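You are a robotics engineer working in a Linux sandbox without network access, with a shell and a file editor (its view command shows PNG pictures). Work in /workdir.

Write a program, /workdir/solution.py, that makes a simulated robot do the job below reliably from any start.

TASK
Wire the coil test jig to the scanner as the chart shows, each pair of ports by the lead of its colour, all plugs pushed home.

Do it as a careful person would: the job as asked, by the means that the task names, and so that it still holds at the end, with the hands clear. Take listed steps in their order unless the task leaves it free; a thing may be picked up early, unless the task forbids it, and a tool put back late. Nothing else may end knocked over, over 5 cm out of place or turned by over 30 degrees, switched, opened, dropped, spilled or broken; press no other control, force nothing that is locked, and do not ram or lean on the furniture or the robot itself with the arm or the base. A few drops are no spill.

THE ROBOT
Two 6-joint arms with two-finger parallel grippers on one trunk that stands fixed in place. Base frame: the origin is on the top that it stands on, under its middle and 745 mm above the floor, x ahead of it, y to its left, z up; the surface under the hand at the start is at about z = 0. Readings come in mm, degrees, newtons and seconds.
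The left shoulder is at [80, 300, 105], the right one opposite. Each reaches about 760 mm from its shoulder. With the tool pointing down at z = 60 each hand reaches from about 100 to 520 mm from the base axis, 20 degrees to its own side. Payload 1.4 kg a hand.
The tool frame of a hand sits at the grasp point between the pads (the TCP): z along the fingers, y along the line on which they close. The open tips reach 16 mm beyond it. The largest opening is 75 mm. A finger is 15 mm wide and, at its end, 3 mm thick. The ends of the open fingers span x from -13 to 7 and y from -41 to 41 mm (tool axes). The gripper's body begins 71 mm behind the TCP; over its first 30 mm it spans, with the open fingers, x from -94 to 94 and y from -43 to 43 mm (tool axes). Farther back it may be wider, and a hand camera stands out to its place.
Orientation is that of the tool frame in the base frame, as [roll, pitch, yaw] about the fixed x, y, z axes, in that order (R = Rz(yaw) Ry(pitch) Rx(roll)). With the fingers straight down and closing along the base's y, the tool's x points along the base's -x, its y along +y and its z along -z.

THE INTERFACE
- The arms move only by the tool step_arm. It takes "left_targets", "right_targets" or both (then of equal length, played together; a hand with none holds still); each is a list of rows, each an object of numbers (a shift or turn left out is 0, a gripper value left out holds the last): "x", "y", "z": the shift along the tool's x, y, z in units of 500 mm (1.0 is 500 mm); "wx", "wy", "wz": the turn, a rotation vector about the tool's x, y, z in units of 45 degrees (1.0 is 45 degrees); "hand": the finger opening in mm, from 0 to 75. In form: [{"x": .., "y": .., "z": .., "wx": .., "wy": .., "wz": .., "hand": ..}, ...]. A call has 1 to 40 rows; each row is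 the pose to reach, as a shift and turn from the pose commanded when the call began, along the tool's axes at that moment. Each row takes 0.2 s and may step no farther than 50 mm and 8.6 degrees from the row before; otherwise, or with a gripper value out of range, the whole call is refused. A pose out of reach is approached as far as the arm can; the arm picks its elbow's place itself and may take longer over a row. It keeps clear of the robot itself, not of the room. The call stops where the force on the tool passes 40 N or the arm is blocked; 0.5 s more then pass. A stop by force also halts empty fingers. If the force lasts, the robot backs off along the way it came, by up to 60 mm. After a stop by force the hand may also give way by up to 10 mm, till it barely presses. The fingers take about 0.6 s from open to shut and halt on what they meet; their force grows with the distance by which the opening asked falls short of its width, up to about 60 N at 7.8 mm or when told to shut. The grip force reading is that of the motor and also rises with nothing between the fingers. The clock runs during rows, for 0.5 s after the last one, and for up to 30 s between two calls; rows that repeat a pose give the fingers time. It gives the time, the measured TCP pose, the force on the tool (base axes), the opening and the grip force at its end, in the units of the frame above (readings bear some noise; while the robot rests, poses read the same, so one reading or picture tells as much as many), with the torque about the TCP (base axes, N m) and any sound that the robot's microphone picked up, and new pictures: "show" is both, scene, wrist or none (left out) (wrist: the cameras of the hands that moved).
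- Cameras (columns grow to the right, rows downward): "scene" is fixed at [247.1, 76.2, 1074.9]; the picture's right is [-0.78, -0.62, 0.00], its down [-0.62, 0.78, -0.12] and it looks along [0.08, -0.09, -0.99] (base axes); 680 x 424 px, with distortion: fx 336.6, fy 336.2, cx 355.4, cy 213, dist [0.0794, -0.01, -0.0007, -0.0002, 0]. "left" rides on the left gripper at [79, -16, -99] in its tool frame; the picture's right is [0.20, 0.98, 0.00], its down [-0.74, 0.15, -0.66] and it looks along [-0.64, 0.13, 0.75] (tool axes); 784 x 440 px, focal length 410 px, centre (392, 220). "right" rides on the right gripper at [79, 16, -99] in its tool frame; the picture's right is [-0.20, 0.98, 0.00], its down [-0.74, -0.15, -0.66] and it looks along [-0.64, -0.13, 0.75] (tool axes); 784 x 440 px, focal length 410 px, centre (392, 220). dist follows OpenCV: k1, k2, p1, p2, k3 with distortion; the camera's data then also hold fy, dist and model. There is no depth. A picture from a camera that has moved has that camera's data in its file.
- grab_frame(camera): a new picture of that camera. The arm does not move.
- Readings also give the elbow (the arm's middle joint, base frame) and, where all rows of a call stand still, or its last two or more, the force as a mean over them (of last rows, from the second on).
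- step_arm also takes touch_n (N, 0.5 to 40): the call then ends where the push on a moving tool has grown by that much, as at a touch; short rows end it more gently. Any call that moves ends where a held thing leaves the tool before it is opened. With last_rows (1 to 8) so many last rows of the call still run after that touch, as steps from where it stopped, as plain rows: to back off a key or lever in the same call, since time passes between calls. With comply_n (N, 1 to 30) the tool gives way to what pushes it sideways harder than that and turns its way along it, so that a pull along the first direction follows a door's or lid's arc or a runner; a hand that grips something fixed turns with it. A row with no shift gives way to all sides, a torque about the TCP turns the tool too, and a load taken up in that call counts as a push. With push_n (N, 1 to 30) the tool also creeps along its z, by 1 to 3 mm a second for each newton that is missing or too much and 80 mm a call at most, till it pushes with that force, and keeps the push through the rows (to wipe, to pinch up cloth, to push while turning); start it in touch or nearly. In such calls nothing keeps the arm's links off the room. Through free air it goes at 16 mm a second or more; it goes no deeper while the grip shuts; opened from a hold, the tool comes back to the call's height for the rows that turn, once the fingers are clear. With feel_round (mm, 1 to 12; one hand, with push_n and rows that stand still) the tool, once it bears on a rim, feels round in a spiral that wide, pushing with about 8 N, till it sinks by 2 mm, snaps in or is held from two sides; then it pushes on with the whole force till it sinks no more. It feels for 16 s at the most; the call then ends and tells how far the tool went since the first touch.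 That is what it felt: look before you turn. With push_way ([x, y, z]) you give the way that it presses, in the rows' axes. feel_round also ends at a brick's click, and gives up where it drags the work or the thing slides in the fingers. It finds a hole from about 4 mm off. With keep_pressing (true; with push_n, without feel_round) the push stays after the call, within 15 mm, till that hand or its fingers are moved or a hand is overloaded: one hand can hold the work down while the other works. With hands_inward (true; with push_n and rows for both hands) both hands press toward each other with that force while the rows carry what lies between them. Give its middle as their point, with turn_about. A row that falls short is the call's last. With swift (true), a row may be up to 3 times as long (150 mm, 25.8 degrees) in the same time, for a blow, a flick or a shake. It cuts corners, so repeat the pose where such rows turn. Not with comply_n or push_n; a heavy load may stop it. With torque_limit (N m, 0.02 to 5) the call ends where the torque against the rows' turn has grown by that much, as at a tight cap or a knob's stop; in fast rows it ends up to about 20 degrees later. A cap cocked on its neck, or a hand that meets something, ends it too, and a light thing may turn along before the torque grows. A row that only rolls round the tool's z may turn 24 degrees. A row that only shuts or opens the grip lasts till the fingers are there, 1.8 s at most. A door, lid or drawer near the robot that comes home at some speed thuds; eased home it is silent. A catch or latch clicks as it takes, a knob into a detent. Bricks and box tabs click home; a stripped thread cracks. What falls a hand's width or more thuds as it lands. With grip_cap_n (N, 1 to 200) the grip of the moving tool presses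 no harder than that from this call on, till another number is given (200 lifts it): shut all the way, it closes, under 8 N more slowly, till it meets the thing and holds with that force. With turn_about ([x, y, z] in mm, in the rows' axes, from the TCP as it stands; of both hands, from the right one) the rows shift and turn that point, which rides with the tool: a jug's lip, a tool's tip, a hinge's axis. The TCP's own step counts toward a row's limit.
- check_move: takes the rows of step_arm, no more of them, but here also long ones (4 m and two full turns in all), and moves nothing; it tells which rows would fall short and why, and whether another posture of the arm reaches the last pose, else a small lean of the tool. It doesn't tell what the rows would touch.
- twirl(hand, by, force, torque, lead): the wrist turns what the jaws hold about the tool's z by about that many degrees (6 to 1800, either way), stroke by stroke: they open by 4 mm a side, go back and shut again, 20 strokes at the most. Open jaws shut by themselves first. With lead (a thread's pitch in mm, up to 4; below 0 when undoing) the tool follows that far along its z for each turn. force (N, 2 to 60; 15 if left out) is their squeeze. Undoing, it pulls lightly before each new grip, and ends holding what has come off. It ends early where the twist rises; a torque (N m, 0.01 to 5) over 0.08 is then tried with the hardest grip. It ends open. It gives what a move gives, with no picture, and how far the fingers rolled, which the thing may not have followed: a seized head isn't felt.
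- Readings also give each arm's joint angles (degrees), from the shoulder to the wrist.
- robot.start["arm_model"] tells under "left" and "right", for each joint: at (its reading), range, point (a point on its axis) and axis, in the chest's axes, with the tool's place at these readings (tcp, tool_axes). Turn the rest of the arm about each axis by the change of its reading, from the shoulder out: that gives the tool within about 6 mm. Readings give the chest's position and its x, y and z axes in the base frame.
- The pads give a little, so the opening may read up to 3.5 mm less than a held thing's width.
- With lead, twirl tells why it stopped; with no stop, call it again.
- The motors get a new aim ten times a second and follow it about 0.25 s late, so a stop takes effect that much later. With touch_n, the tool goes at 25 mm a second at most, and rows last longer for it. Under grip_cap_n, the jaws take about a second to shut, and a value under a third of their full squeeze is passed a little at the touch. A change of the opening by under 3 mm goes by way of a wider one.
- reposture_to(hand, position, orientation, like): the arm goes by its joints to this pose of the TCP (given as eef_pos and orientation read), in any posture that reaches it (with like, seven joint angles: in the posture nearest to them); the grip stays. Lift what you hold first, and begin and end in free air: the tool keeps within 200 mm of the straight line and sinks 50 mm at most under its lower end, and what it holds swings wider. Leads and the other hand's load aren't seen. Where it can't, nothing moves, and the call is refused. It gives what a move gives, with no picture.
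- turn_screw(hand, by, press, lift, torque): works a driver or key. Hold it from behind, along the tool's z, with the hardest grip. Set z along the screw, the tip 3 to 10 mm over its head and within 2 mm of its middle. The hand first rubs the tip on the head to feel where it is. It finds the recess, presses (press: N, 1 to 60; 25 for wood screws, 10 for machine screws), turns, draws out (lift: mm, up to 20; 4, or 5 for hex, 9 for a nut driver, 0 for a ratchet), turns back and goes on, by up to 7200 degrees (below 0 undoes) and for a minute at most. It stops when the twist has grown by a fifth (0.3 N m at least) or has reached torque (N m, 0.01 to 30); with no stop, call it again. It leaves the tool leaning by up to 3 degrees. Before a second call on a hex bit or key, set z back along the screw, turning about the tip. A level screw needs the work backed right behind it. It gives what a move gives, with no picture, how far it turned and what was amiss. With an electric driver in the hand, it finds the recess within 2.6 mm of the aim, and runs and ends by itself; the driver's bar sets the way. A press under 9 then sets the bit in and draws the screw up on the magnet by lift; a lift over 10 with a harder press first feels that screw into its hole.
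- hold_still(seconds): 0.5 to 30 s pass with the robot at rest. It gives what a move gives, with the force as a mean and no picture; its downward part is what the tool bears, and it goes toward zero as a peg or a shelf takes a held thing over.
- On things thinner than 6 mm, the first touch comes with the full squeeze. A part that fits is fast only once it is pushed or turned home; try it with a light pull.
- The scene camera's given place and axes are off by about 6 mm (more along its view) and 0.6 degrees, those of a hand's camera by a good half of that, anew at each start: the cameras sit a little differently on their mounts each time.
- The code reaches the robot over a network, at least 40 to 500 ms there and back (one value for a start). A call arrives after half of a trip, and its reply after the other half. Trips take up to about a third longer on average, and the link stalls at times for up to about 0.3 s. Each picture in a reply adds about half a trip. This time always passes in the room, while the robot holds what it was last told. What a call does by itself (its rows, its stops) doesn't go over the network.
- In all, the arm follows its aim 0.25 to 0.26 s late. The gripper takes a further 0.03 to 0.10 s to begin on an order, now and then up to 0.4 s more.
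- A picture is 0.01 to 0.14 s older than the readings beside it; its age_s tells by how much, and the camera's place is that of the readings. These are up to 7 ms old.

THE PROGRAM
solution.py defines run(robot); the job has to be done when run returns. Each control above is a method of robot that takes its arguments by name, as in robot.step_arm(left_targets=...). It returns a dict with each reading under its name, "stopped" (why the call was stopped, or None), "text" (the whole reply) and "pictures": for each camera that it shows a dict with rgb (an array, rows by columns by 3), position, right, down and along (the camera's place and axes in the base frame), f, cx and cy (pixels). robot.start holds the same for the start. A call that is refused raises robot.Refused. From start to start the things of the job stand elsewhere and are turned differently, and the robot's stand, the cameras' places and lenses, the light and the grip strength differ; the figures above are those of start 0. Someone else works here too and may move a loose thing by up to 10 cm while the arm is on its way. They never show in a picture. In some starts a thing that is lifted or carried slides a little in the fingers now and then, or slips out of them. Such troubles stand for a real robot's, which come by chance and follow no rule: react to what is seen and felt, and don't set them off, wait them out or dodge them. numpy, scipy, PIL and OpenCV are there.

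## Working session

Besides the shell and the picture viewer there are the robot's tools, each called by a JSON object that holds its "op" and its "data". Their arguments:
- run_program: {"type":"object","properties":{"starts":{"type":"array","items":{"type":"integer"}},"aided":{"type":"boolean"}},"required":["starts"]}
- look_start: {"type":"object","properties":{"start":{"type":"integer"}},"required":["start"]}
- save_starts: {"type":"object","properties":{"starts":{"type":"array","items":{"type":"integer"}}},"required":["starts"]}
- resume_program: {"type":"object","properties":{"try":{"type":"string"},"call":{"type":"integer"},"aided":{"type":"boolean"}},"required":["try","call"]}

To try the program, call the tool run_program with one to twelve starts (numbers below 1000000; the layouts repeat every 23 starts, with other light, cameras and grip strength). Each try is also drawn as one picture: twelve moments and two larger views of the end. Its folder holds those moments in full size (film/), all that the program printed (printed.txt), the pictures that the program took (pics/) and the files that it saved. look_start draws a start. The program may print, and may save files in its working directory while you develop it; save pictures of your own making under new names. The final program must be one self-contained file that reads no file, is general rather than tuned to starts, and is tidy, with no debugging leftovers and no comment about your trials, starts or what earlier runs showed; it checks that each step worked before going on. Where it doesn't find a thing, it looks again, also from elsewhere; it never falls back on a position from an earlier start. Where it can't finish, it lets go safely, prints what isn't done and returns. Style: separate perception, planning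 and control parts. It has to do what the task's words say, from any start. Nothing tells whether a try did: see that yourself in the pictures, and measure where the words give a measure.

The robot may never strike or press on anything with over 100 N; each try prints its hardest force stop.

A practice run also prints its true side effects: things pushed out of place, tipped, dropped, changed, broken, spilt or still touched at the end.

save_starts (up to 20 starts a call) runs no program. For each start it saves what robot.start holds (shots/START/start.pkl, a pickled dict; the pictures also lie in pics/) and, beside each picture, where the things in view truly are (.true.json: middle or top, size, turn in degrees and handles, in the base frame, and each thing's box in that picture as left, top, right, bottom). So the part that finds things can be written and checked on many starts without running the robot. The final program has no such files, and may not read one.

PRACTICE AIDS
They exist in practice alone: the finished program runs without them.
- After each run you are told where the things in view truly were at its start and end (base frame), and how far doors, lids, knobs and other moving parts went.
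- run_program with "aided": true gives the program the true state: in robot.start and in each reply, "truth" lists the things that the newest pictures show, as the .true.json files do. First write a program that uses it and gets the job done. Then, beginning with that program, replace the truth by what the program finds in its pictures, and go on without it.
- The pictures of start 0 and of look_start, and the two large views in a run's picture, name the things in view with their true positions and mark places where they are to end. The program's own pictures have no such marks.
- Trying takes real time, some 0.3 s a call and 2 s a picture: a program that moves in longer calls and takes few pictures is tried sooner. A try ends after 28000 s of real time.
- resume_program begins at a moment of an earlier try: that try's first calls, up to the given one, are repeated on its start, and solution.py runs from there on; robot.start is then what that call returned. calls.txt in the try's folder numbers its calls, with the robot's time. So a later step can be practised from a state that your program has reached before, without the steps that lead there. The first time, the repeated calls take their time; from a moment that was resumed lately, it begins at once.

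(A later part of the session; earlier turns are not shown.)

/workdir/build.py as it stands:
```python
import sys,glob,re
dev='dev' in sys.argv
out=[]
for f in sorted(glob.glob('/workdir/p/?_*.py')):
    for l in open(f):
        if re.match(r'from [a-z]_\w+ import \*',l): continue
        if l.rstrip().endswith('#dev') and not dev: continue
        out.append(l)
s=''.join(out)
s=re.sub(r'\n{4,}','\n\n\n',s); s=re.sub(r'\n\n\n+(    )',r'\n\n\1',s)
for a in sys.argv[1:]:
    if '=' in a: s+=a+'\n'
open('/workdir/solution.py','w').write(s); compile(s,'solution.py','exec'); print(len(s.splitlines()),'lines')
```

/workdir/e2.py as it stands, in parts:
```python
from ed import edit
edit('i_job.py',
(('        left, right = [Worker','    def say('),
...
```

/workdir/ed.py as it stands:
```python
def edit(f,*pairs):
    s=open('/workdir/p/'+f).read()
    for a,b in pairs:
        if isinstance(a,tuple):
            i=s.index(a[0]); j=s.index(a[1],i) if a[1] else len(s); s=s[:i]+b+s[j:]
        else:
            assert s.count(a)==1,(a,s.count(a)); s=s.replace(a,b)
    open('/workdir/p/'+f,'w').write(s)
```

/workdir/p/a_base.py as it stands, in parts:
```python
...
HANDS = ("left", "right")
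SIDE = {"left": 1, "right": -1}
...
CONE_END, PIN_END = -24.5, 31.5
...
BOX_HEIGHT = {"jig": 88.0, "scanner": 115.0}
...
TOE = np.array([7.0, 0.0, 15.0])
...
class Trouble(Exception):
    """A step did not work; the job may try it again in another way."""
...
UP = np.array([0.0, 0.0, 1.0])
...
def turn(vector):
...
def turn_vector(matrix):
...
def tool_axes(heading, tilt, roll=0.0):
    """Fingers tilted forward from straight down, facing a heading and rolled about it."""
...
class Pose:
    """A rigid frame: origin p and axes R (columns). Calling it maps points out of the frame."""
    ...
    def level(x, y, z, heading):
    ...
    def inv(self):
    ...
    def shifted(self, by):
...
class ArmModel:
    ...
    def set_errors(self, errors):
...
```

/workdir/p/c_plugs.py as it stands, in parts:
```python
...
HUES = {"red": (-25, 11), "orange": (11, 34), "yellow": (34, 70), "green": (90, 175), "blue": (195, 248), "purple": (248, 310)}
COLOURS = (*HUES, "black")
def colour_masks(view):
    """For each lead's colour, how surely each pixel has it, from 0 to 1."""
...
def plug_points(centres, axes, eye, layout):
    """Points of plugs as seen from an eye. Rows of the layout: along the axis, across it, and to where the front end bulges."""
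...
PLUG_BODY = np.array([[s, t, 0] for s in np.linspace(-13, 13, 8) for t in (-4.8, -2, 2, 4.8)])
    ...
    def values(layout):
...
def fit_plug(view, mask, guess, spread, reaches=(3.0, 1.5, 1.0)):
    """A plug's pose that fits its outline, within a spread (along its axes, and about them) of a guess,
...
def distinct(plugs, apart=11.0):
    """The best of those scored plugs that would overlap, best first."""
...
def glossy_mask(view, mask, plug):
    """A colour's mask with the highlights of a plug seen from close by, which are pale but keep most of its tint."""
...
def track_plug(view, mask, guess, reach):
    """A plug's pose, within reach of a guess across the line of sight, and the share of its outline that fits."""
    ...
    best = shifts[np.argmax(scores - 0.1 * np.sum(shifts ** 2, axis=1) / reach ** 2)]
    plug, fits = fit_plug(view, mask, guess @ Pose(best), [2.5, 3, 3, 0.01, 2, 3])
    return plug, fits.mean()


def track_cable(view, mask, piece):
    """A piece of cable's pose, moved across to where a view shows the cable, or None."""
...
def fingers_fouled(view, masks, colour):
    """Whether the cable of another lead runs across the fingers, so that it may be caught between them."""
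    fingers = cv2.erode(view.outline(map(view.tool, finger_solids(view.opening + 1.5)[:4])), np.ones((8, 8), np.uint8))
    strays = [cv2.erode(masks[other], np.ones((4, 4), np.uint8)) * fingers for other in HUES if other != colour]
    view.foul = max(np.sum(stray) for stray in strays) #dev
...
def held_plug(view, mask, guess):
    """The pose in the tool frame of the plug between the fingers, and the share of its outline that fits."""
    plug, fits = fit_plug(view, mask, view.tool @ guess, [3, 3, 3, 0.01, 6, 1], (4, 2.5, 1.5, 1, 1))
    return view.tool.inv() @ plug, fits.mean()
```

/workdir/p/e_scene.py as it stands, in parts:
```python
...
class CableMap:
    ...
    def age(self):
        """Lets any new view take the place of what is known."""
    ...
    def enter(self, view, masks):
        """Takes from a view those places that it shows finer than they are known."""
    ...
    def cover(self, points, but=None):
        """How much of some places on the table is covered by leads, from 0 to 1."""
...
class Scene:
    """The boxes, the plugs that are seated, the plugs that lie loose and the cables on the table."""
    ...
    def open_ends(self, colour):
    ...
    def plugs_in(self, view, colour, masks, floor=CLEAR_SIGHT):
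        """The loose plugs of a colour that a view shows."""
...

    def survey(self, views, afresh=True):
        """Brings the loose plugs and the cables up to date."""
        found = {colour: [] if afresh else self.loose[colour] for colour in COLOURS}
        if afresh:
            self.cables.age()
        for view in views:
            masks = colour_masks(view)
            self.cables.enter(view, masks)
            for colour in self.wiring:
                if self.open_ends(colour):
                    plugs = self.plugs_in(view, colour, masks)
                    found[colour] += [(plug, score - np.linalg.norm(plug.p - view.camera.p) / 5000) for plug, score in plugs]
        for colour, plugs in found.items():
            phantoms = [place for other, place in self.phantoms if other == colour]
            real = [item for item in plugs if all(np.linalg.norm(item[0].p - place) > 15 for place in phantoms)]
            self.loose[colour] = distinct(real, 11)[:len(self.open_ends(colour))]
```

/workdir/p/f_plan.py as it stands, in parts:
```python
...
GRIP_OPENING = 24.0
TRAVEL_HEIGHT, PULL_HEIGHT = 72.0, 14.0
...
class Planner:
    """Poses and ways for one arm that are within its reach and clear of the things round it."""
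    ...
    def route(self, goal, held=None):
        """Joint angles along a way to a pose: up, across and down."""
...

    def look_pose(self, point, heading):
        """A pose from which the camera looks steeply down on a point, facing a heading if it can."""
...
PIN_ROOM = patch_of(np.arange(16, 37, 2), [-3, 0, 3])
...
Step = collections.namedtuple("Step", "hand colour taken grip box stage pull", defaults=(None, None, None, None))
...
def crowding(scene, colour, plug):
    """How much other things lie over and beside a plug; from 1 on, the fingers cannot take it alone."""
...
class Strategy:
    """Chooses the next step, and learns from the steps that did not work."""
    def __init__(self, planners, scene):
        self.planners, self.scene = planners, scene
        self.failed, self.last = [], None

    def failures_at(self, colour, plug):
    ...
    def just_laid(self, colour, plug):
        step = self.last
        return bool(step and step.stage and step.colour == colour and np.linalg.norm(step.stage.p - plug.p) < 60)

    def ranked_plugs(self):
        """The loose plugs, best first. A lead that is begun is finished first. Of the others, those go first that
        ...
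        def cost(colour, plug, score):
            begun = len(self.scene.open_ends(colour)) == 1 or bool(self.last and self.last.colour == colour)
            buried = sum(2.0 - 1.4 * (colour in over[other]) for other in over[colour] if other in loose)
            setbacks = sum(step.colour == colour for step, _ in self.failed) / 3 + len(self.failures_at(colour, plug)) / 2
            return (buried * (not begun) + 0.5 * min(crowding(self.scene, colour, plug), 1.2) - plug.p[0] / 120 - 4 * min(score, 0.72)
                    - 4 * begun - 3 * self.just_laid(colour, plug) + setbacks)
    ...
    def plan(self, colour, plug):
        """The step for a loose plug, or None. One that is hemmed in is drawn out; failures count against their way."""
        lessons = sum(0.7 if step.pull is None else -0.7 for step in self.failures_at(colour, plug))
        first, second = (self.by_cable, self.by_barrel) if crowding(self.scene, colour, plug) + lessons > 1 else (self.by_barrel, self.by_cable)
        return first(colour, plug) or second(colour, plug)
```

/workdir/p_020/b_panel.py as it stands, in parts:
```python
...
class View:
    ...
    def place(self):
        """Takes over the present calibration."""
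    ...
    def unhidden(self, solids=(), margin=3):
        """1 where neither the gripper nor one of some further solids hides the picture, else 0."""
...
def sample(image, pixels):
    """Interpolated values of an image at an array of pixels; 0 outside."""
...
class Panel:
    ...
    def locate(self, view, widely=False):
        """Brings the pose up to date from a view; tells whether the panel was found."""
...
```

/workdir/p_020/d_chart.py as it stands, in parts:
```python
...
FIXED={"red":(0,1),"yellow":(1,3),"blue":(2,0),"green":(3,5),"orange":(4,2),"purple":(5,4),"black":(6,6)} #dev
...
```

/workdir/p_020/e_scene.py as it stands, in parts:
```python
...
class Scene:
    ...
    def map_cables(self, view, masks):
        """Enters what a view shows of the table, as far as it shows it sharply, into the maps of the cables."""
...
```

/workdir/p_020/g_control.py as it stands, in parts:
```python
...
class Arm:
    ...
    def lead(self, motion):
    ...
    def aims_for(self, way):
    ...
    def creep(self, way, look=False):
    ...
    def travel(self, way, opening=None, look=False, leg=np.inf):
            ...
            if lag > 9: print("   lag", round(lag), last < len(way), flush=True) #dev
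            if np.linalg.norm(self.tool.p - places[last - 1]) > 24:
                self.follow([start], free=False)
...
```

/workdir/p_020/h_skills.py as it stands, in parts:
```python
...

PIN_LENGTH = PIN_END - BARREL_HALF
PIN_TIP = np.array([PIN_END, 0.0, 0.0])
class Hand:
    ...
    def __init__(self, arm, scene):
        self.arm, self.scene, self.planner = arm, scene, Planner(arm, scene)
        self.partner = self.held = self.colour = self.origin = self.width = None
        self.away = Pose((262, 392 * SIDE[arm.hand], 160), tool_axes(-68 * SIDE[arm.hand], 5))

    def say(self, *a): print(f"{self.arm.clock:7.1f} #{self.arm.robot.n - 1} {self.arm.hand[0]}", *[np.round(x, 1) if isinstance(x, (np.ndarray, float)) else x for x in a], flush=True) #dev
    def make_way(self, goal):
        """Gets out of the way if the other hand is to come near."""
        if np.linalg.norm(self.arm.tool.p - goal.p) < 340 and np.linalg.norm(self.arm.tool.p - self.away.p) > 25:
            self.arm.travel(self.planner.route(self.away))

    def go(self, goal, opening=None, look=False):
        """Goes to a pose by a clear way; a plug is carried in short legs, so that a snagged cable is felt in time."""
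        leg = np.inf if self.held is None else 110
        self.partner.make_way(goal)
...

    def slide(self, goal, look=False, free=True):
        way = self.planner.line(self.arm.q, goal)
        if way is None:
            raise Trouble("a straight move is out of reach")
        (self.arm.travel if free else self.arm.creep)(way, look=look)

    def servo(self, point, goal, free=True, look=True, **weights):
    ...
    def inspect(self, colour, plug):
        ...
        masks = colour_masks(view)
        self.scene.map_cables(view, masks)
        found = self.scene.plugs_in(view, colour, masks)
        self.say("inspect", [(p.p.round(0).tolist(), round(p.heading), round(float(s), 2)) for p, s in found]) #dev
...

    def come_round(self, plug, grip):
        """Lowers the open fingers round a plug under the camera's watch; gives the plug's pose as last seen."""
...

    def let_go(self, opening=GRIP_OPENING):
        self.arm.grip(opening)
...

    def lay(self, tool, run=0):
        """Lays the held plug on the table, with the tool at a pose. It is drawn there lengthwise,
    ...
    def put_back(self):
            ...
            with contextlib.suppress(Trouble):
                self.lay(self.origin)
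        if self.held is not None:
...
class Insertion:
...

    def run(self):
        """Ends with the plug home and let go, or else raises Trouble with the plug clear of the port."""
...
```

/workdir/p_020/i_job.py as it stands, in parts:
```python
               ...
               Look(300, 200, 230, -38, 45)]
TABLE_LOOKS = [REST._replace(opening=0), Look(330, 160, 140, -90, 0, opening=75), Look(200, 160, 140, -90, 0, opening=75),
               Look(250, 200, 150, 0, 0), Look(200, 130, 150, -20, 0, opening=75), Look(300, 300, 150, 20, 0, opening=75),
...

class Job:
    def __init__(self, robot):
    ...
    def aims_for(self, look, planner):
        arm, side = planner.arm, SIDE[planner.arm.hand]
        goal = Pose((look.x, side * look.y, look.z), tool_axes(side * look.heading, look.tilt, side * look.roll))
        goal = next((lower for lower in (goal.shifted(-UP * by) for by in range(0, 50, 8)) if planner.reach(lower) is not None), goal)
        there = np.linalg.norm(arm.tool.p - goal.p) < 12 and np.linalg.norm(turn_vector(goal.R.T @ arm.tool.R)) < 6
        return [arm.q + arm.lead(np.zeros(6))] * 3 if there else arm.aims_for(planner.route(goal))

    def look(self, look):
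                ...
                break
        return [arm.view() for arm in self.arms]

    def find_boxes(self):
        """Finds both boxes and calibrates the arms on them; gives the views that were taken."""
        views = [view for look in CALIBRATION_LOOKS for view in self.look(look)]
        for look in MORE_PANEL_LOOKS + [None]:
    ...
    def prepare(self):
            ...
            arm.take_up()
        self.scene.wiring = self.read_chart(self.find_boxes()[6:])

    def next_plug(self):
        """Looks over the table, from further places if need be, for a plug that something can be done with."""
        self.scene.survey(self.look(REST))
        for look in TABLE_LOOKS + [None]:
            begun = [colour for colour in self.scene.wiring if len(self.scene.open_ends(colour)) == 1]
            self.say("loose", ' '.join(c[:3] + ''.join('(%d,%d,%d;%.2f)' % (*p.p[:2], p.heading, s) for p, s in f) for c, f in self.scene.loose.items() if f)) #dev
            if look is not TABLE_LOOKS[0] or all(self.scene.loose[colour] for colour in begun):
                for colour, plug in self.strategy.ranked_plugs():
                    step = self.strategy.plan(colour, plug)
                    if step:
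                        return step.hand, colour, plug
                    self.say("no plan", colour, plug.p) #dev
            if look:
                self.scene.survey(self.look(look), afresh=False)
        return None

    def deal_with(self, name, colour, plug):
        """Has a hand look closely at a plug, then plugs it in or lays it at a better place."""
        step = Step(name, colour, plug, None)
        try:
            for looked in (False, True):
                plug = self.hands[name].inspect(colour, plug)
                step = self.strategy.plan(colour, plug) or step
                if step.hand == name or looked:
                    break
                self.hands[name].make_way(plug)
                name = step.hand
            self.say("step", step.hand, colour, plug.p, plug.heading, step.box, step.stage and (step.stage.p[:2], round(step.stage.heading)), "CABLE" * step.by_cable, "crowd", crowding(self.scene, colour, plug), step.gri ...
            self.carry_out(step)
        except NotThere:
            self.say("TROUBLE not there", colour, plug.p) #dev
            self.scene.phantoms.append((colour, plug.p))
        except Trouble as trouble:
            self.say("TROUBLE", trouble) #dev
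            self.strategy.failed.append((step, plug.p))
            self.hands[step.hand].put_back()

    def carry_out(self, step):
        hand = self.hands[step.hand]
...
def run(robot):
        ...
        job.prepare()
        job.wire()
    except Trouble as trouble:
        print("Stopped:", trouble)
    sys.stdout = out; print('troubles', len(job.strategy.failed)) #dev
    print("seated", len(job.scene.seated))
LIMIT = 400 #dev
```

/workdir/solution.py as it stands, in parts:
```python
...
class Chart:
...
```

View /workdir/v/a.png

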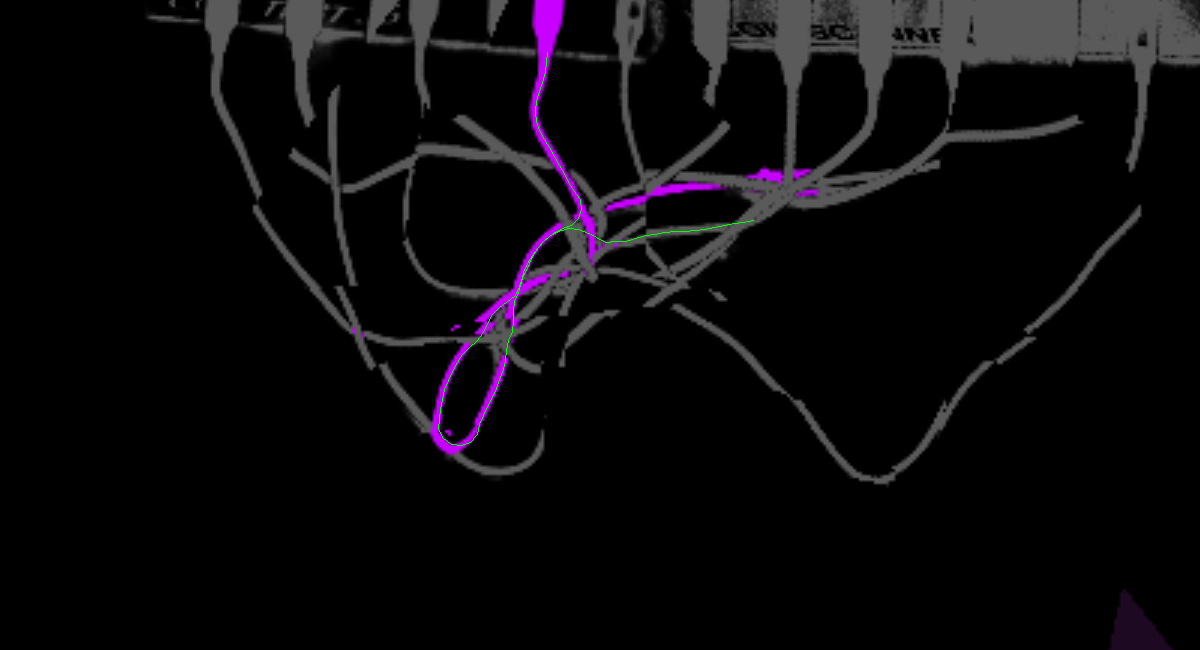

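```bash
cd /workdir; export OMP_NUM_THREADS=1; cat > e1.py <<'E'
from ed import *
edit('c_plugs.py',
("np.ones((8, 8), np.uint8))\n    strays","np.ones((11, 11), np.uint8))\n    strays"),
('''    plug, fits = fit_plug(view, mask, view.tool @ guess, [3, 3, 3, 0.01, 6, 1], (4, 2.5, 1.5, 1, 1))
''','''    plug, fits = fit_plug(view, glossy_mask(view, mask, view.tool @ guess), view.tool @ guess, [3, 3, 3, 0.01, 6, 1], (4, 2.5, 1.5, 1, 1))
'''),
('''    plug, fits = fit_plug(view, mask, guess @ Pose(best), [2.5, 3, 3, 0.01, 2, 3])
''','''    plug, fits = fit_plug(view, glossy_mask(view, mask, guess @ Pose(best)), guess @ Pose(best), [2.5, 3, 3, 0.01, 2, 3])
'''))
edit('e_scene.py',
(("    def survey(",None),'''    def survey(self, views, afresh=True):
        """Brings the loose plugs and the cables up to date; afresh, all that was known before may have changed."""
        found = {colour: [] if afresh else self.loose[colour] for colour in COLOURS}
        if afresh:
            self.cables.age()
        for view in views:
            masks = colour_masks(view)
            self.cables.enter(view, masks)
            for colour in filter(self.open_ends, self.wiring):
                plugs = self.plugs_in(view, colour, masks)
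                found[colour] += [(plug, score - np.linalg.norm(plug.p - view.camera.p) / 5000) for plug, score in plugs]
        for colour, plugs in found.items():
            phantoms = [place for other, place in self.phantoms if other == colour]
            real = [item for item in plugs if all(np.linalg.norm(item[0].p - place) > 15 for place in phantoms)]
            self.loose[colour] = distinct(real)[:len(self.open_ends(colour))]

    def missing(self):
        """The leads that have a loose plug which is not found."""
        return [colour for colour in self.wiring if len(self.loose[colour]) < len(self.open_ends(colour))]

    def seen_home(self, view, box):
        """The leads whose plugs a view shows pushed home in a box."""
        masks, seen, found = colour_masks(view), view.unhidden(), set()
        for colour in self.wiring:
            home = self.home(colour, box)
            plug, fits = fit_plug(view, masks[colour], home, [4, 1, 1, 0.01, 1, 1])
            pixels = view.pixels(plug_points(home.p, home.R[:, 0], view.camera.p, PLUG_BODY))
            if sample(seen, pixels).min() > 0.9: print("     home", box, colour, "fill %.2f fits %.2f" % (sample(masks[colour], pixels).mean(), fits.mean()), home.inv()(plug.p).round(1)) #dev
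            if sample(masks[colour] * seen, pixels).mean() > 0.6 and home.inv()(plug.p)[0] > -4:
                found.add(colour)
        return found
'''))
edit('f_plan.py',
('''    def look_pose(''','''    def lowered(self, tool):
        """A high pose, lowered as far as it takes to bring it within reach."""
        return next((lower for lower in (tool.shifted(-UP * by) for by in range(0, 50, 6)) if self.reach(lower) is not None), tool)

    def look_pose('''),
('''        self.failed, self.last = [], None
''','''        self.failed, self.steps = [], []
'''),
('''        step = self.last
        return bool(step and step.stage and step.colour == colour and np.linalg.norm(step.stage.p - plug.p) < 60)
''','''        return any(step.colour == colour and step.stage and np.linalg.norm(step.stage.p - plug.p) < 60 for step in self.steps[-1:])

    def detours(self, colour):
        """The steps that have been spent on a lead since one of its plugs was last taken to a port."""
        return list(itertools.takewhile(lambda step: not step.box, (step for step in self.steps[::-1] if step.colour == colour)))
'''),
("or bool(self.last and self.last.colour == colour)","or any(step.colour == colour for step in self.steps[-1:])"),
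("            return (buried *","            setbacks += max(len(self.detours(colour)) - 3, 0)\n            return (buried *"),
('''for step in self.failures_at(colour, plug))
        first''','''for step in self.failures_at(colour, plug))
        lessons -= 0.3 * sum(step.pull is not None for step in self.detours(colour))
        first'''))
edit('g_control.py',
("places[last - 1]) > 24:","places[last - 1]) > (24 if np.isinf(leg) else 15):"))
edit('h_skills.py',
('''        self.partner = self.held = self.colour = self.origin = self.width = None
''','''        self.partner = self.held = self.colour = self.origin = self.width = None
        self.suspected = set()
'''),
("Pose((262, 392 * SIDE[arm.hand], 160)","Pose((262, 392 * SIDE[arm.hand], 155)"),
('''np.linalg.norm(self.arm.tool.p - self.away.p) > 25:
            self.arm.travel(self.planner.route(self.away))''','''np.linalg.norm(self.arm.tool.p - self.away.p) > 40:
            self.arm.travel(self.planner.route(self.planner.lowered(self.away)))'''),
("leg = np.inf if self.held is None else 110","leg = np.inf if self.held is None else CARRYING_LEG"),
("PIN_LENGTH = PIN_END","CARRYING_LEG = 75.0\nPIN_LENGTH = PIN_END"),
('''        self.scene.map_cables(view, masks)
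''','''        self.scene.cables.enter(view, masks)
'''),
(("    def come_round","    def let_go"),'''    def come_round(self, plug, grip, leeway):
        """Lowers the open fingers round a plug under the camera's watch, with some leeway along it; gives its pose as last seen."""
        self.go((plug @ grip).shifted(UP * 25), GRIP_OPENING, look=True)
        reach, down, heights = 8, False, [np.inf]
        for tries in range(9):
            view = self.arm.view()
            seen, share = track_plug(view, colour_masks(view)[self.colour], plug, reach)
            moved = plug.inv()(seen.p) #dev
            if share > (0.7 if reach == 4 and np.linalg.norm(seen.p - plug.p) > 7 else 0.3):
                plug, reach = Pose.level(*seen.p, seen.heading), 4
            elif reach > 4:
                raise Trouble("the plug is not under the fingers")
            along, across, height = plug.inv()(self.arm.tool(TOE)) - grip(TOE)
            self.say("track", moved, "share", round(share, 2), "miss", np.array([along, across, height])) #dev
            in_line = abs(along) < leeway + 0.4 * max(tries - 3, 0) and abs(across) < 4.5
            landed = down and heights[-1] - height < 1
            if in_line and height < (8.5 if landed else 3.2 if tries < 3 else 5.5):
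                return plug
            heights.append(height)
            down = height < 15 and (in_line or height > 6) and abs(across) < 5
            self.servo(TOE, (plug @ grip).shifted(UP * (0.5 if down else 11)), free=not down)
        raise Trouble("the fingers do not get round the plug")

    def close_on(self, least, most):
        """Shuts the fingers, with their tips bearing lightly on the table, on a thing of a width between two bounds."""
        lower = self.arm.correction(TOE, self.arm.tool.shifted(-UP * 6)) - self.arm.q
        self.arm.grip(0, bias=0.25 * lower + 0.6 * (self.arm.lead(lower) - self.arm.lead(0 * lower)))
        self.say("gripped", self.arm.opening) #dev
        self.width = self.arm.opening
        if not least < self.width < most:
            self.let_go()
            raise Trouble("the fingers did not close on the one thing alone")

    def check_alone(self, view):
        """Makes sure that no other cable is caught in the fingers. One that only seems to be is doubted just once."""
        if fingers_fouled(view, colour_masks(view), self.colour) and self.colour not in self.suspected:
            self.suspected.add(self.colour)
            raise Trouble("another cable is caught in the fingers")

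    def pick(self, step):
        """Takes a plug by its barrel and lifts it, out from under any cable that lies over its pin."""
        self.colour = step.colour
        plug = self.come_round(step.taken, step.grip, 3.5 if step.box else 6)
        seen = self.arm.tool.inv() @ plug
        pitch = turn_vector(step.grip.R @ seen.R)[1]
        self.close_on(9.5, 12.5)
        self.held, self.origin = Pose(seen.p * [1, 0, 1], step.grip.R.T @ turn([0, pitch, 0])) @ Pose((-1.5, 0, 0)), self.arm.tool
        back = self.arm.tool.shifted(plug.R @ [-30, 0, 8])
        if self.scene.cables.cover(plug(PIN_ROOM)[None], but=self.colour)[0] > 0.08 and self.planner.fits(back, 4.0):
            self.say("draw back") #dev
            self.slide(back)
        self.rise(UP * 35, look=True)
        view = self.arm.view()
        self.check_hold(view)
        self.check_alone(view)

    def pull(self, step):
        """Takes a piece of cable and draws it along, low over the table."""
        self.colour = step.colour
        self.go((step.taken @ step.grip).shifted(UP * 25), 19, look=True)
        view = self.arm.view()
        piece = track_cable(view, colour_masks(view)[self.colour], step.taken)
        if piece is None:
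            raise Trouble("the cable is not under the fingers")
        self.say("cable off by", step.taken.inv()(piece.p)[1]) #dev
        tool = piece @ step.grip
        self.servo(TOE, tool.shifted(UP * 10), look=False)
        self.slide(tool.shifted(-UP * 4), free=False)
        self.close_on(0.3, 5.8)
        try:
            self.rise(UP * PULL_HEIGHT, look=True)
            self.check_alone(self.arm.view())
            self.slide(tool.shifted(step.pull + UP * PULL_HEIGHT), leg=50)
        finally:
            self.say("pulled, opening", self.arm.opening) #dev
            self.let_go(19)

    def check_hold(self, view=None):
        """Makes sure that the plug is still held; notes how it sits if a view shows that well, as it does not for the black one."""
        if self.arm.opening < 0.6 * self.width:
            self.held = None
            raise Trouble("the plug slipped out of the fingers")
        if view and self.colour in HUES:
            held, share = held_plug(view, colour_masks(view)[self.colour], self.held)
            self.say("  held", (self.held.inv() @ held)(PIN_TIP) - PIN_TIP, turn_vector(self.held.R.T @ held.R), "share", round(share, 2), "w", self.arm.opening) #dev
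            if share > 0.33:
                self.held = held

'''),
('''    def slide(self, goal, look=False, free=True):
''','''    def slide(self, goal, look=False, free=True, leg=np.inf):
'''),
('''        (self.arm.travel if free else self.arm.creep)(way, look=look)
''','''        self.arm.travel(way, look=look, leg=leg) if free else self.arm.creep(way, look)
'''),
("self.lay(self.origin)","self.lay(self.origin, 0)"),("def lay(self, tool, run=0):","def lay(self, tool, run=110):"))
edit('i_job.py',
(("TABLE_LOOKS = ","class Job"),'''SURVEY_LOOKS = [Look(280, 235, 158, -90, 0), REST]
OUTER_LOOKS = [Look(260, 310, 155, 70, -5, opening=75), Look(260, 310, 155, 70, -5)]
TABLE_LOOKS = [Look(310, 380, 150, -65, 0), OUTER_LOOKS[0], Look(330, 160, 140, -90, 0, opening=75), Look(200, 160, 140, -90, 0, opening=75),
               Look(250, 200, 150, 0, 0), Look(200, 130, 150, -20, 0, opening=75), Look(300, 300, 150, 20, 0, opening=75)]


'''),
('''        goal = Pose((look.x, side * look.y, look.z), tool_axes(side * look.heading, look.tilt, side * look.roll))
        goal = next((lower for lower in (goal.shifted(-UP * by) for by in range(0, 50, 8)) if planner.reach(lower) is not None), goal)
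        there = np.linalg.norm(arm.tool.p - goal.p) < 12 and np.linalg.norm(turn_vector(goal.R.T @ arm.tool.R)) < 6
        return [arm.q + arm.lead(np.zeros(6))] * 3 if there else arm.aims_for(planner.route(goal))
''','''        goal = planner.lowered(Pose((look.x, side * look.y, look.z), tool_axes(side * look.heading, look.tilt, side * look.roll)))
        if np.linalg.norm(arm.tool.p - goal.p) > 12 or np.linalg.norm(turn_vector(goal.R.T @ arm.tool.R)) > 6:
            with contextlib.suppress(Trouble):
                return arm.aims_for(planner.route(goal))
            self.say("!! no way to look", arm.hand, look) #dev
        return [arm.q + arm.lead(np.zeros(6))] * 3
'''),
('''        return [arm.view() for arm in self.arms]
''','''        return [arm.view() for arm in self.arms]

    def looks(self, looks):
        return [view for look in looks for view in self.look(look)]
'''),
("views = [view for look in CALIBRATION_LOOKS for view in self.look(look)]","views = self.looks(CALIBRATION_LOOKS)"),
(("        self.scene.wiring = self.read_chart","def run("),'''        self.scene.wiring = self.read_chart(self.find_boxes()[6:])
        self.scene.survey(self.looks(OUTER_LOOKS))

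    def next_plug(self):
        """Looks over the table, from further places while plugs are missing, for a plug that something can be done with."""
        self.scene.survey(self.looks(SURVEY_LOOKS))
        for count, look in enumerate(TABLE_LOOKS + [None]):
            self.say("loose", ' '.join(c[:3] + ''.join('(%d,%d,%d;%.2f)' % (*p.p[:2], p.heading, s) for p, s in f) for c, f in self.scene.loose.items() if f), "missing", self.scene.missing()) #dev
            if not look or not any(count < 1 or len(self.scene.open_ends(colour)) == 1 for colour in self.scene.missing()):
                for colour, plug in self.strategy.ranked_plugs():
                    step = self.strategy.plan(colour, plug)
                    if step:
                        self.say("over", {c[:3]: [x[:3] for x in o] for c, o in self.strategy.over.items() if o}) #dev
                        return step.hand, colour, plug
                    self.say("no plan", colour, plug.p) #dev
            if look:
                self.scene.survey(self.look(look), afresh=False)
        return None

    def deal_with(self, name, colour, plug):
        """Has a hand look closely at a plug, then plugs it in or brings it to a better place."""
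        step = Step(name, colour, plug)
        try:
            for looked in (False, True):
                plug = self.hands[name].inspect(colour, plug)
                step = self.strategy.plan(colour, plug) or step
                if step.hand == name or looked:
                    break
                self.hands[name].make_way(plug)
                name = step.hand
            self.say("step", step.hand, colour, plug.p, plug.heading, step.box, step.stage and (step.stage.p[:2], round(step.stage.heading)), None if step.pull is None else ("PULL", step.taken.p[:2].round(), step.pull[:2].round()), "crowd", crowding(self.scene, colour, plug), step.grip and step.grip.p) #dev
            self.carry_out(step)
        except NotThere:
            self.say("TROUBLE not there", colour, plug.p) #dev
            self.scene.phantoms.append((colour, plug.p))
        except Trouble as trouble:
            self.say("TROUBLE", trouble) #dev
            self.strategy.failed.append((step, plug.p))
            self.hands[step.hand].put_back()

    def carry_out(self, step):
        hand = self.hands[step.hand]
        if step.grip is None:
            raise Trouble("the plug cannot be gripped where it lies")
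        self.strategy.steps.append(step)
        if step.pull is not None:
            return hand.pull(step)
        hand.pick(step)
        if step.stage:
            return hand.lay(step.stage @ hand.held.inv())
        Insertion(hand, step.box).run()
        self.say("SEATED", step.colour, step.box) #dev
        self.scene.seated.add((step.colour, step.box))

    def wire(self):
        for _ in range(70):
            if len(self.scene.seated) == 2 * len(self.scene.wiring):
                break
            if max(a.clock for a in self.arms) > LIMIT: break #dev
            try:
                found = self.next_plug()
                if found:
                    self.deal_with(*found)
                elif self.scene.phantoms:
                    self.scene.phantoms.clear()
                else:
                    break
            except Trouble as trouble:
                self.say("TROUBLE outer", trouble) #dev

    def review(self, box):
        """The leads whose plugs are seen home in a box."""
        panel, found = self.scene.panels[box], set()
        hand = self.hands["left" if panel.pose.p[1] > np.mean([each.pose.p[1] for each in self.scene.panels.values()]) else "right"]
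        for back, aside, height, tilt in ((120, 51, 95, 5), (120, -51, 95, 5), (130, 0, 110, 10), (120, 85, 95, 5), (120, -85, 95, 5)):
            if all(colour in found for colour, end in self.scene.seated if end == box):
                break
            with contextlib.suppress(Trouble):
                hand.go(hand.planner.lowered(panel.pose @ Pose((-back, aside, height), tool_axes(0, tilt))), 0, look=True)
                view = hand.arm.view()
                if panel.locate(view, widely=True):
                    found |= self.scene.seen_home(view, box)
                self.say("review", box, found) #dev
        return found


'''),
('''        job.wire()
''','''        job.wire()
        seen = {box: job.review(box) for box in BOX_HEIGHT}
        job.look(REST)
'''),
('''    print("seated", len(job.scene.seated))
''','''    print("seated", len(job.scene.seated), "seen", sum(map(len, seen.values())), "at", max(a.clock for a in job.arms))
'''))
E
python e1.py; cat > w8.py <<'E'
# plans for every plug of the survey layouts
from replay import *
from i_job import *
import time
np.set_printoptions(precision=0)
class R: 
    class Refused(Exception): pass
for s in map(int,sys.argv[1:]):
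    V,M,P=survey(s)
    if len(P)<2: continue
    r=R(); r.start=load(s); A={h:Arm(r,h) for h in HANDS}
    sc=Scene(); sc.panels=P; sc.wiring={c:dict(jig=a,scanner=b) for c,(a,b) in FIXED.items()}
    PL={h:Planner(A[h],sc) for h in HANDS}; S=Strategy(PL,sc)
    for h in HANDS: A[h].model.set_errors(M[h].errors)
    sc.survey([v for v in V.values() if v.camera.R[2,2]<-.6]); out=[]; t=time.time()
    for c,p in S.ranked_plugs():
        st=S.plan(c,p); lk=st and PL[st.hand].look_pose(p.p,p.heading)
        out.append('%s(%d,%d,%d)'%(c[:3],*p.p[:2],p.heading)+('NONE' if not st else st.hand[0]+(st.box[0].upper() if st.box else '>(%d,%d,%d)'%(*st.stage.p[:2],st.stage.heading) if st.stage else 'PULL(%d,%d)+(%d,%d)'%(*st.taken.p[:2],*st.pull[:2]))+('' if lk else ' NOLOOK')))
    print(s,len(out),'%.0fs'%(time.time()-t),' '.join(out))
E
(python w8.py 0 3 7 12 > o1.txt 2>&1 &  python w8.py 1 10 16 19 > o2.txt 2>&1; wait); cat o1.txt o2.txt
```

```text
0 12 3s gre(403,-13,-97)l>(260,-120,-100) gre(374,-11,-98)l>(320,-20,15) yel(384,-176,84)rJ red(335,-93,75)rS yel(358,-174,95)rPULL(363,-263)+(4,-89) red(308,-84,79)r>(320,0,-15) ora(269,82,-81)lJ bla(235,-280,85)rJ ora(227,87,-80)l>(320,0,15) pur(218,-60,-101)lJ bla(211,-281,80)rJ blu(172,85,-99)lS
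3 14 3s red(399,-64,78)l>(340,-60,75) red(372,-59,77)r>(340,-20,-15) bla(215,-114,114)rS gre(368,27,-85)lJ bla(189,-132,119)rJ ora(161,26,-123)lPULL(185,57)+(-18,88) ora(143,27,-116)lPULL(162,61)+(6,89) gre(339,27,-85)l>(340,-20,15) pur(328,109,-68)lJ pur(301,101,-70)l>(300,-20,15) yel(365,-148,62)rS yel(341,-133,57)r>(340,-20,-15) blu(221,0,-79)lS blu(252,7,-88)lPULL(254,46)+(3,89)
7 14 3s bla(352,-166,82)rS gre(393,-36,-56)lPULL(372,7)+(-39,80) yel(362,-267,116)r>(220,-120,75) gre(368,-49,-58)l>(360,-100,0) pur(322,26,-83)lJ pur(294,22,-83)l>(360,-100,0) yel(337,-279,116)rPULL(357,-313)+(29,-52) bla(324,-162,81)rPULL(252,-310)+(-116,-94) ora(246,29,-66)lJ ora(225,20,-59)l>(360,-100,0) red(295,-81,102)rS red(268,-87,102)r>(360,-100,-15) blu(165,-75,-105)lS blu(138,-67,-104)lS
12 14 3s gre(398,241,-90)l>(300,80,-75) gre(372,239,-88)lS red(375,105,82)rS pur(344,252,-89)lJ pur(316,252,-92)lS red(346,110,78)r>(340,160,0) ora(284,256,-91)lS ora(256,256,-91)lS blu(246,177,-65)lJ blu(221,164,-65)l>(240,120,-75) yel(367,-79,52)rS yel(346,-61,57)rPULL(290,-143)+(-67,-99) bla(256,65,113)rS bla(232,54,112)r>(300,160,0)
1 13 3s gre(383,-29,-110)l>(220,-80,-100) yel(398,-211,108)l>(320,-60,75) NOLOOK gre(356,-20,-111)l>(340,-120,0) yel(373,-217,105)r>(360,-80,-15) pur(333,74,-90)lJ pur(310,89,-85)l>(360,-100,0) bla(293,-169,81)rS ora(267,27,-93)lJ ora(239,29,-96)l>(360,-100,0) blu(155,-62,-65)lS bla(265,-165,82)rJ red(280,-88,91)rS red(252,-90,91)r>(360,-80,-15)
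10 14 3s yel(399,-225,89)rS yel(372,-223,89)r>(300,-140,-29) gre(387,48,-81)lPULL(386,97)+(-38,81) blu(311,41,-87)lS gre(367,55,-88)lPULL(368,104)+(2,89) bla(257,-161,108)rS bla(229,-171,116)rJ blu(276,34,-101)lPULL(289,71)+(49,141) ora(190,85,-83)lS ora(161,87,-83)lS red(356,-37,91)r>(300,-40,-29) red(382,-37,81)rS pur(266,144,-101)l>(240,100,29) pur(293,140,-99)lJ
16 14 3s yel(424,-158,88)l>(360,20,75) yel(397,-158,89)r>(340,-160,-29) bla(368,-68,54)rS pur(404,182,-86)l>(340,60,-75) bla(343,-48,52)rJ pur(377,180,-89)lPULL(376,229)+(-93,75) red(302,27,72)rS ora(275,243,-80)lS red(277,38,71)r>(320,140,0) ora(247,240,-82)lS blu(179,54,-118)lJ gre(392,109,-84)lJ blu(209,57,70)r>(300,160,0) gre(364,107,-85)l>(360,60,15)
19 14 3s red(402,-217,75)r>(300,-160,-29) yel(357,-126,107)rS yel(383,-116,106)rPULL(346,-270)+(-75,-93) pur(294,183,-93)l>(320,0,15) pur(322,180,-93)lJ gre(369,72,-52)lJ red(371,-214,78)rPULL(359,-262)+(16,-88) gre(347,56,-53)lJ ora(236,136,-90)lJ bla(232,-184,102)rS ora(209,135,-90)lS bla(204,-195,103)rJ blu(254,11,-125)lPULL(281,40)+(-9,89) blu(231,29,-123)lPULL(264,65)+(26,86)
```

```bash
cd /workdir; export OMP_NUM_THREADS=1; cat > e1.py <<'E'
from ed import *
edit('f_plan.py',("buried = sum(2.0 - 1.4 * (colour in over[other]) for other in over[colour] if other in loose)","buried = sum(1.6 for other in over[colour] if other in loose and colour not in over[other])"))
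E
python e1.py; cat > lint.py <<'E'
import ast,builtins,sys,dis,types,re
src=open('/workdir/solution.py').read(); g={}; code=compile(src,'s','exec'); exec(code,g); T=ast.parse(src)
def walk(c):
    for i in dis.get_instructions(c):
        if i.opname=='LOAD_GLOBAL' and i.argval not in g and not hasattr(builtins,i.argval): print('undefined',i.argval,c.co_name)
    for k in c.co_consts:
        if isinstance(k,types.CodeType): walk(k)
walk(code)
import numpy as np,cv2,itertools,collections,contextlib
defined={n.name for n in ast.walk(T) if isinstance(n,(ast.FunctionDef,ast.ClassDef))}|{n.attr for n in ast.walk(T) if isinstance(n,ast.Attribute) and isinstance(n.ctx,ast.Store)}|{n.id for n in ast.walk(T) if isinstance(n,ast.Name) and isinstance(n.ctx,ast.Store)}
known=set().union(*[dir(x) for x in (np,np.linalg,np.ndarray,cv2,itertools,collections,contextlib,list,dict,set,str,g['Rotation'],g['Step'],g['Look'])])
print('unknown attrs',{n.attr for n in ast.walk(T) if isinstance(n,ast.Attribute)}-defined-known)
names=[n.name for n in ast.walk(T) if isinstance(n,(ast.FunctionDef,ast.ClassDef))]+[k for k in g if k.isupper()]
print('unused',[n for n in names if len(re.findall(r'\b'+n+r'\b',src))<2 and not n.startswith('__')])
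E
python build.py dev LIMIT=1300; python lint.py; grep -n "by_cable\|\.plug\b\|\.last\b\|scene.cover" solution.py | cut -c1-140
```

```text
1962 lines
unknown attrs {'grab_frame', 'reposture_to', 'Refused', 'hold_still', 'step_arm'}
unused ['GLIMPSE']
1240:    def by_cable(self, colour, plug):
1262:        first, second = (self.by_cable, self.by_barrel) if crowding(self.scene, colour, plug) + lessons > 1 else (self.by_barrel, self.
```

{"op": "run_program", "data": {"starts": [3,8,12,16], "aided": true}}

```text
start 3: the program ran to its end; ended at 1364 s after 561 calls; force stops 0; side effects: yellow lead is still touched; picture: runs/021_start3/film.png
truly, at the start (base frame, mm): coil scanner middle [498.0, -160.0, 58.0], turned -90.0 degrees; red lead middle [359.0, -184.0, 4.0]; red plug middle [380.0, -48.0, 6.0], turned 127.0 degrees; red plug middle [407.0, -51.0, 6.0], turned -7.0 degrees; yellow lead middle [294.0, -253.0, 4.0]; yellow plug middle [352.0, -122.0, 6.0], turned -29.0 degrees; yellow plug middle [376.0, -136.0, 6.0], turned -22.0 degrees; blue lead middle [212.0, 135.0, 2.0]; blue plug middle [261.0, 1.0, 6.0], turned -174.0 degrees; blue plug middle [231.0, -7.0, 6.0], turned 11.0 degrees; green lead middle [358.0, 172.0, 2.0]; green plug middle [372.0, 29.0, 6.0], turned -171.0 degrees; green plug middle [344.0, 29.0, 6.0], turned -1.0 degrees; orange lead middle [223.0, 152.0, 5.0]; orange plug middle [165.0, 26.0, 6.0], turned 145.0 degrees; orange plug middle [147.0, 27.0, 6.0], turned 153.0 degrees
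truly, at the end (base frame, mm): coil scanner middle [461.0, -83.0, 58.0], turned -134.0 degrees; red lead middle [349.0, 168.0, 32.0]; red plug middle [464.0, 10.0, 42.0], turned 45.0 degrees; red plug middle [372.0, 306.0, 42.0], turned -94.0 degrees; yellow lead middle [329.0, 175.0, 79.0]; yellow plug middle [366.0, 273.0, 44.0], turned -99.0 degrees; yellow plug middle [414.0, -36.0, 42.0], turned -130.0 degrees; blue lead middle [219.0, 128.0, 2.0]; blue plug middle [331.0, 36.0, 6.0], turned -132.0 degrees; blue plug middle [286.0, -1.0, 6.0], turned -111.0 degrees; green lead middle [347.0, 247.0, 2.0]; green plug middle [360.0, 98.0, 6.0], turned -5.0 degrees; green plug middle [342.0, 115.0, 6.0], turned 20.0 degrees; orange lead middle [306.0, 72.0, 39.0]; orange plug middle [361.0, 170.0, 42.0], turned 83.0 degrees; orange plug middle [440.0, -15.0, 42.0], turned 44.0 degrees
troubles 6
seated 9 seen 4 at 1363.9

start 8: the program ran to its end; ended at 1332 s after 546 calls; force stops 0; side effects: none; picture: runs/021_start8/film.png
truly, at the start (base frame, mm): coil scanner middle [497.0, -210.0, 58.0], turned -90.0 degrees; red lead middle [366.0, -265.0, 2.0]; red plug middle [289.0, -144.0, 6.0], turned -165.0 degrees; red plug middle [313.0, -131.0, 6.0], turned 32.0 degrees; yellow lead middle [405.0, -380.0, 3.0]; yellow plug middle [332.0, -257.0, 6.0], turned 32.0 degrees; yellow plug middle [357.0, -244.0, 6.0], turned -158.0 degrees; blue lead middle [146.0, 134.0, 2.0]; blue plug middle [135.0, -9.0, 6.0], turned -117.0 degrees; blue plug middle [107.0, -4.0, 6.0], turned -15.0 degrees; green lead middle [309.0, 109.0, 4.0]; green plug middle [361.0, -28.0, 6.0], turned 14.0 degrees; green plug middle [332.0, -29.0, 6.0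], turned 15.0 degrees; orange lead middle [267.0, 143.0, 4.0]; orange plug middle [235.0, 3.0, 6.0], turned 163.0 degrees; orange plug middle [208.0, 13.0, 6.0], turned 169.0 degrees
truly, at the end (base frame, mm): coil scanner middle [499.0, -210.0, 58.0], turned -90.0 degrees; red lead middle [343.0, 24.0, 13.0]; red plug middle [445.0, 182.0, 42.0], turned -94.0 degrees; red plug middle [436.0, -142.0, 42.0], turned 85.0 degrees; yellow lead middle [394.0, -33.0, 17.0]; yellow plug middle [442.0, 148.0, 42.0], turned -95.0 degrees; yellow plug middle [436.0, -210.0, 42.0], turned -91.0 degrees; blue lead middle [198.0, 63.0, 2.0]; blue plug middle [180.0, -108.0, 6.0], turned -18.0 degrees; blue plug middle [102.0, -13.0, 6.0], turned -7.0 degrees; green lead middle [366.0, -95.0, 33.0]; green plug middle [436.0, 80.0, 42.0], turned -95.0 degrees; green plug middle [435.0, -278.0, 42.0], turned -90.0 degrees; orange lead middle [342.0, -55.0, 26.0]; orange plug middle [313.0, 28.0, 6.0], turned -89.0 degrees; orange plug middle [432.0, 46.0, 42.0], turned 86.0 degrees
troubles 3
seated 9 seen 10 at 1331.1

start 12: the program ran to its end; ended at 1416 s after 732 calls; force stops 0; side effects: none; picture: runs/021_start12/film.png
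truly, at the start (base frame, mm): coil scanner middle [497.0, -10.0, 58.0], turned -90.0 degrees; red lead middle [318.0, -20.0, 6.0]; red plug middle [341.0, 119.0, 6.0], turned -8.0 degrees; red plug middle [369.0, 114.0, 6.0], turned -9.0 degrees; yellow lead middle [270.0, -180.0, 4.0]; yellow plug middle [343.0, -56.0, 6.0], turned 148.0 degrees; yellow plug middle [365.0, -72.0, 6.0], turned 147.0 degrees; blue lead middle [168.0, 299.0, 2.0]; blue plug middle [242.0, 176.0, 6.0], turned -82.0 degrees; blue plug middle [216.0, 164.0, 6.0], turned 21.0 degrees; green lead middle [378.0, 383.0, 2.0]; green plug middle [392.0, 240.0, 6.0], turned -173.0 degrees; green plug middle [364.0, 240.0, 6.0], turned -3.0 degrees; orange lead middle [267.0, 397.0, 2.0]; orange plug middle [278.0, 254.0, 6.0], turned -164.0 degrees; orange plug middle [249.0, 255.0, 6.0], turned -5.0 degrees
truly, at the end (base frame, mm): coil scanner middle [506.0, -8.0, 58.0], turned -96.0 degrees; red lead middle [359.0, 227.0, 24.0]; red plug middle [408.0, 378.0, 42.0], turned -88.0 degrees; red plug middle [451.0, 65.0, 42.0], turned 82.0 degrees; yellow lead middle [368.0, 166.0, 24.0]; yellow plug middle [408.0, 344.0, 42.0], turned 85.0 degrees; yellow plug middle [444.0, -2.0, 42.0], turned 74.0 degrees; blue lead middle [305.0, 198.0, 21.0]; blue plug middle [409.0, 310.0, 42.0], turned 87.0 degrees; blue plug middle [454.0, 99.0, 42.0], turned 85.0 degrees; green lead middle [389.0, 136.0, 41.0]; green plug middle [437.0, -70.0, 42.0], turned 84.0 degrees; green plug middle [410.0, 276.0, 42.0], turned 92.0 degrees; orange lead middle [312.0, 94.0, 24.0]; orange plug middle [411.0, 242.0, 42.0], turned -88.0 degrees; orange plug middle [447.0, 32.0, 42.0], turned -96.0 degrees
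troubles 9
seated 12 seen 12 at 1415.4

start 16: the program ran to its end; ended at 1341 s after 580 calls; force stops 0; side effects: none; picture: runs/021_start16/film.png
truly, at the start (base frame, mm): coil scanner middle [497.0, -110.0, 58.0], turned -90.0 degrees; red lead middle [234.0, -104.0, 2.0]; red plug middle [280.0, 32.0, 6.0], turned 145.0 degrees; red plug middle [305.0, 20.0, 6.0], turned -19.0 degrees; yellow lead middle [404.0, -305.0, 2.0]; yellow plug middle [390.0, -163.0, 6.0], turned 15.0 degrees; yellow plug middle [418.0, -162.0, 6.0], turned 177.0 degrees; blue lead middle [224.0, 176.0, 2.0]; blue plug middle [202.0, 34.0, 6.0], turned -46.0 degrees; blue plug middle [178.0, 49.0, 6.0], turned -35.0 degrees; green lead middle [380.0, 233.0, 2.0]; green plug middle [395.0, 90.0, 6.0], turned -170.0 degrees; green plug middle [367.0, 89.0, 6.0], turned -3.0 degrees; orange lead middle [259.0, 370.0, 2.0]; orange plug middle [284.0, 229.0, 6.0], turned -176.0 degrees; orange plug middle [256.0, 227.0, 6.0], turned 0.0 degrees
truly, at the end (base frame, mm): coil scanner middle [499.0, -110.0, 58.0], turned -90.0 degrees; red lead middle [234.0, -107.0, 2.0]; red plug middle [296.0, 17.0, 6.0], turned 144.0 degrees; red plug middle [311.0, 17.0, 6.0], turned 151.0 degrees; yellow lead middle [388.0, 82.0, 18.0]; yellow plug middle [437.0, -110.0, 42.0], turned -86.0 degrees; yellow plug middle [439.0, 242.0, 42.0], turned -87.0 degrees; blue lead middle [310.0, 93.0, 20.0]; blue plug middle [440.0, 208.0, 42.0], turned 103.0 degrees; blue plug middle [437.0, -7.0, 42.0], turned 89.0 degrees; green lead middle [344.0, 3.0, 25.0]; green plug middle [436.0, -178.0, 42.0], turned 89.0 degrees; green plug middle [443.0, 174.0, 42.0],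 turned 92.0 degrees; orange lead middle [311.0, 38.0, 20.0]; orange plug middle [445.0, 140.0, 42.0], turned 90.0 degrees; orange plug middle [437.0, -76.0, 42.0], turned 89.0 degrees
troubles 12
seated 10 seen 11 at 1341.3
```

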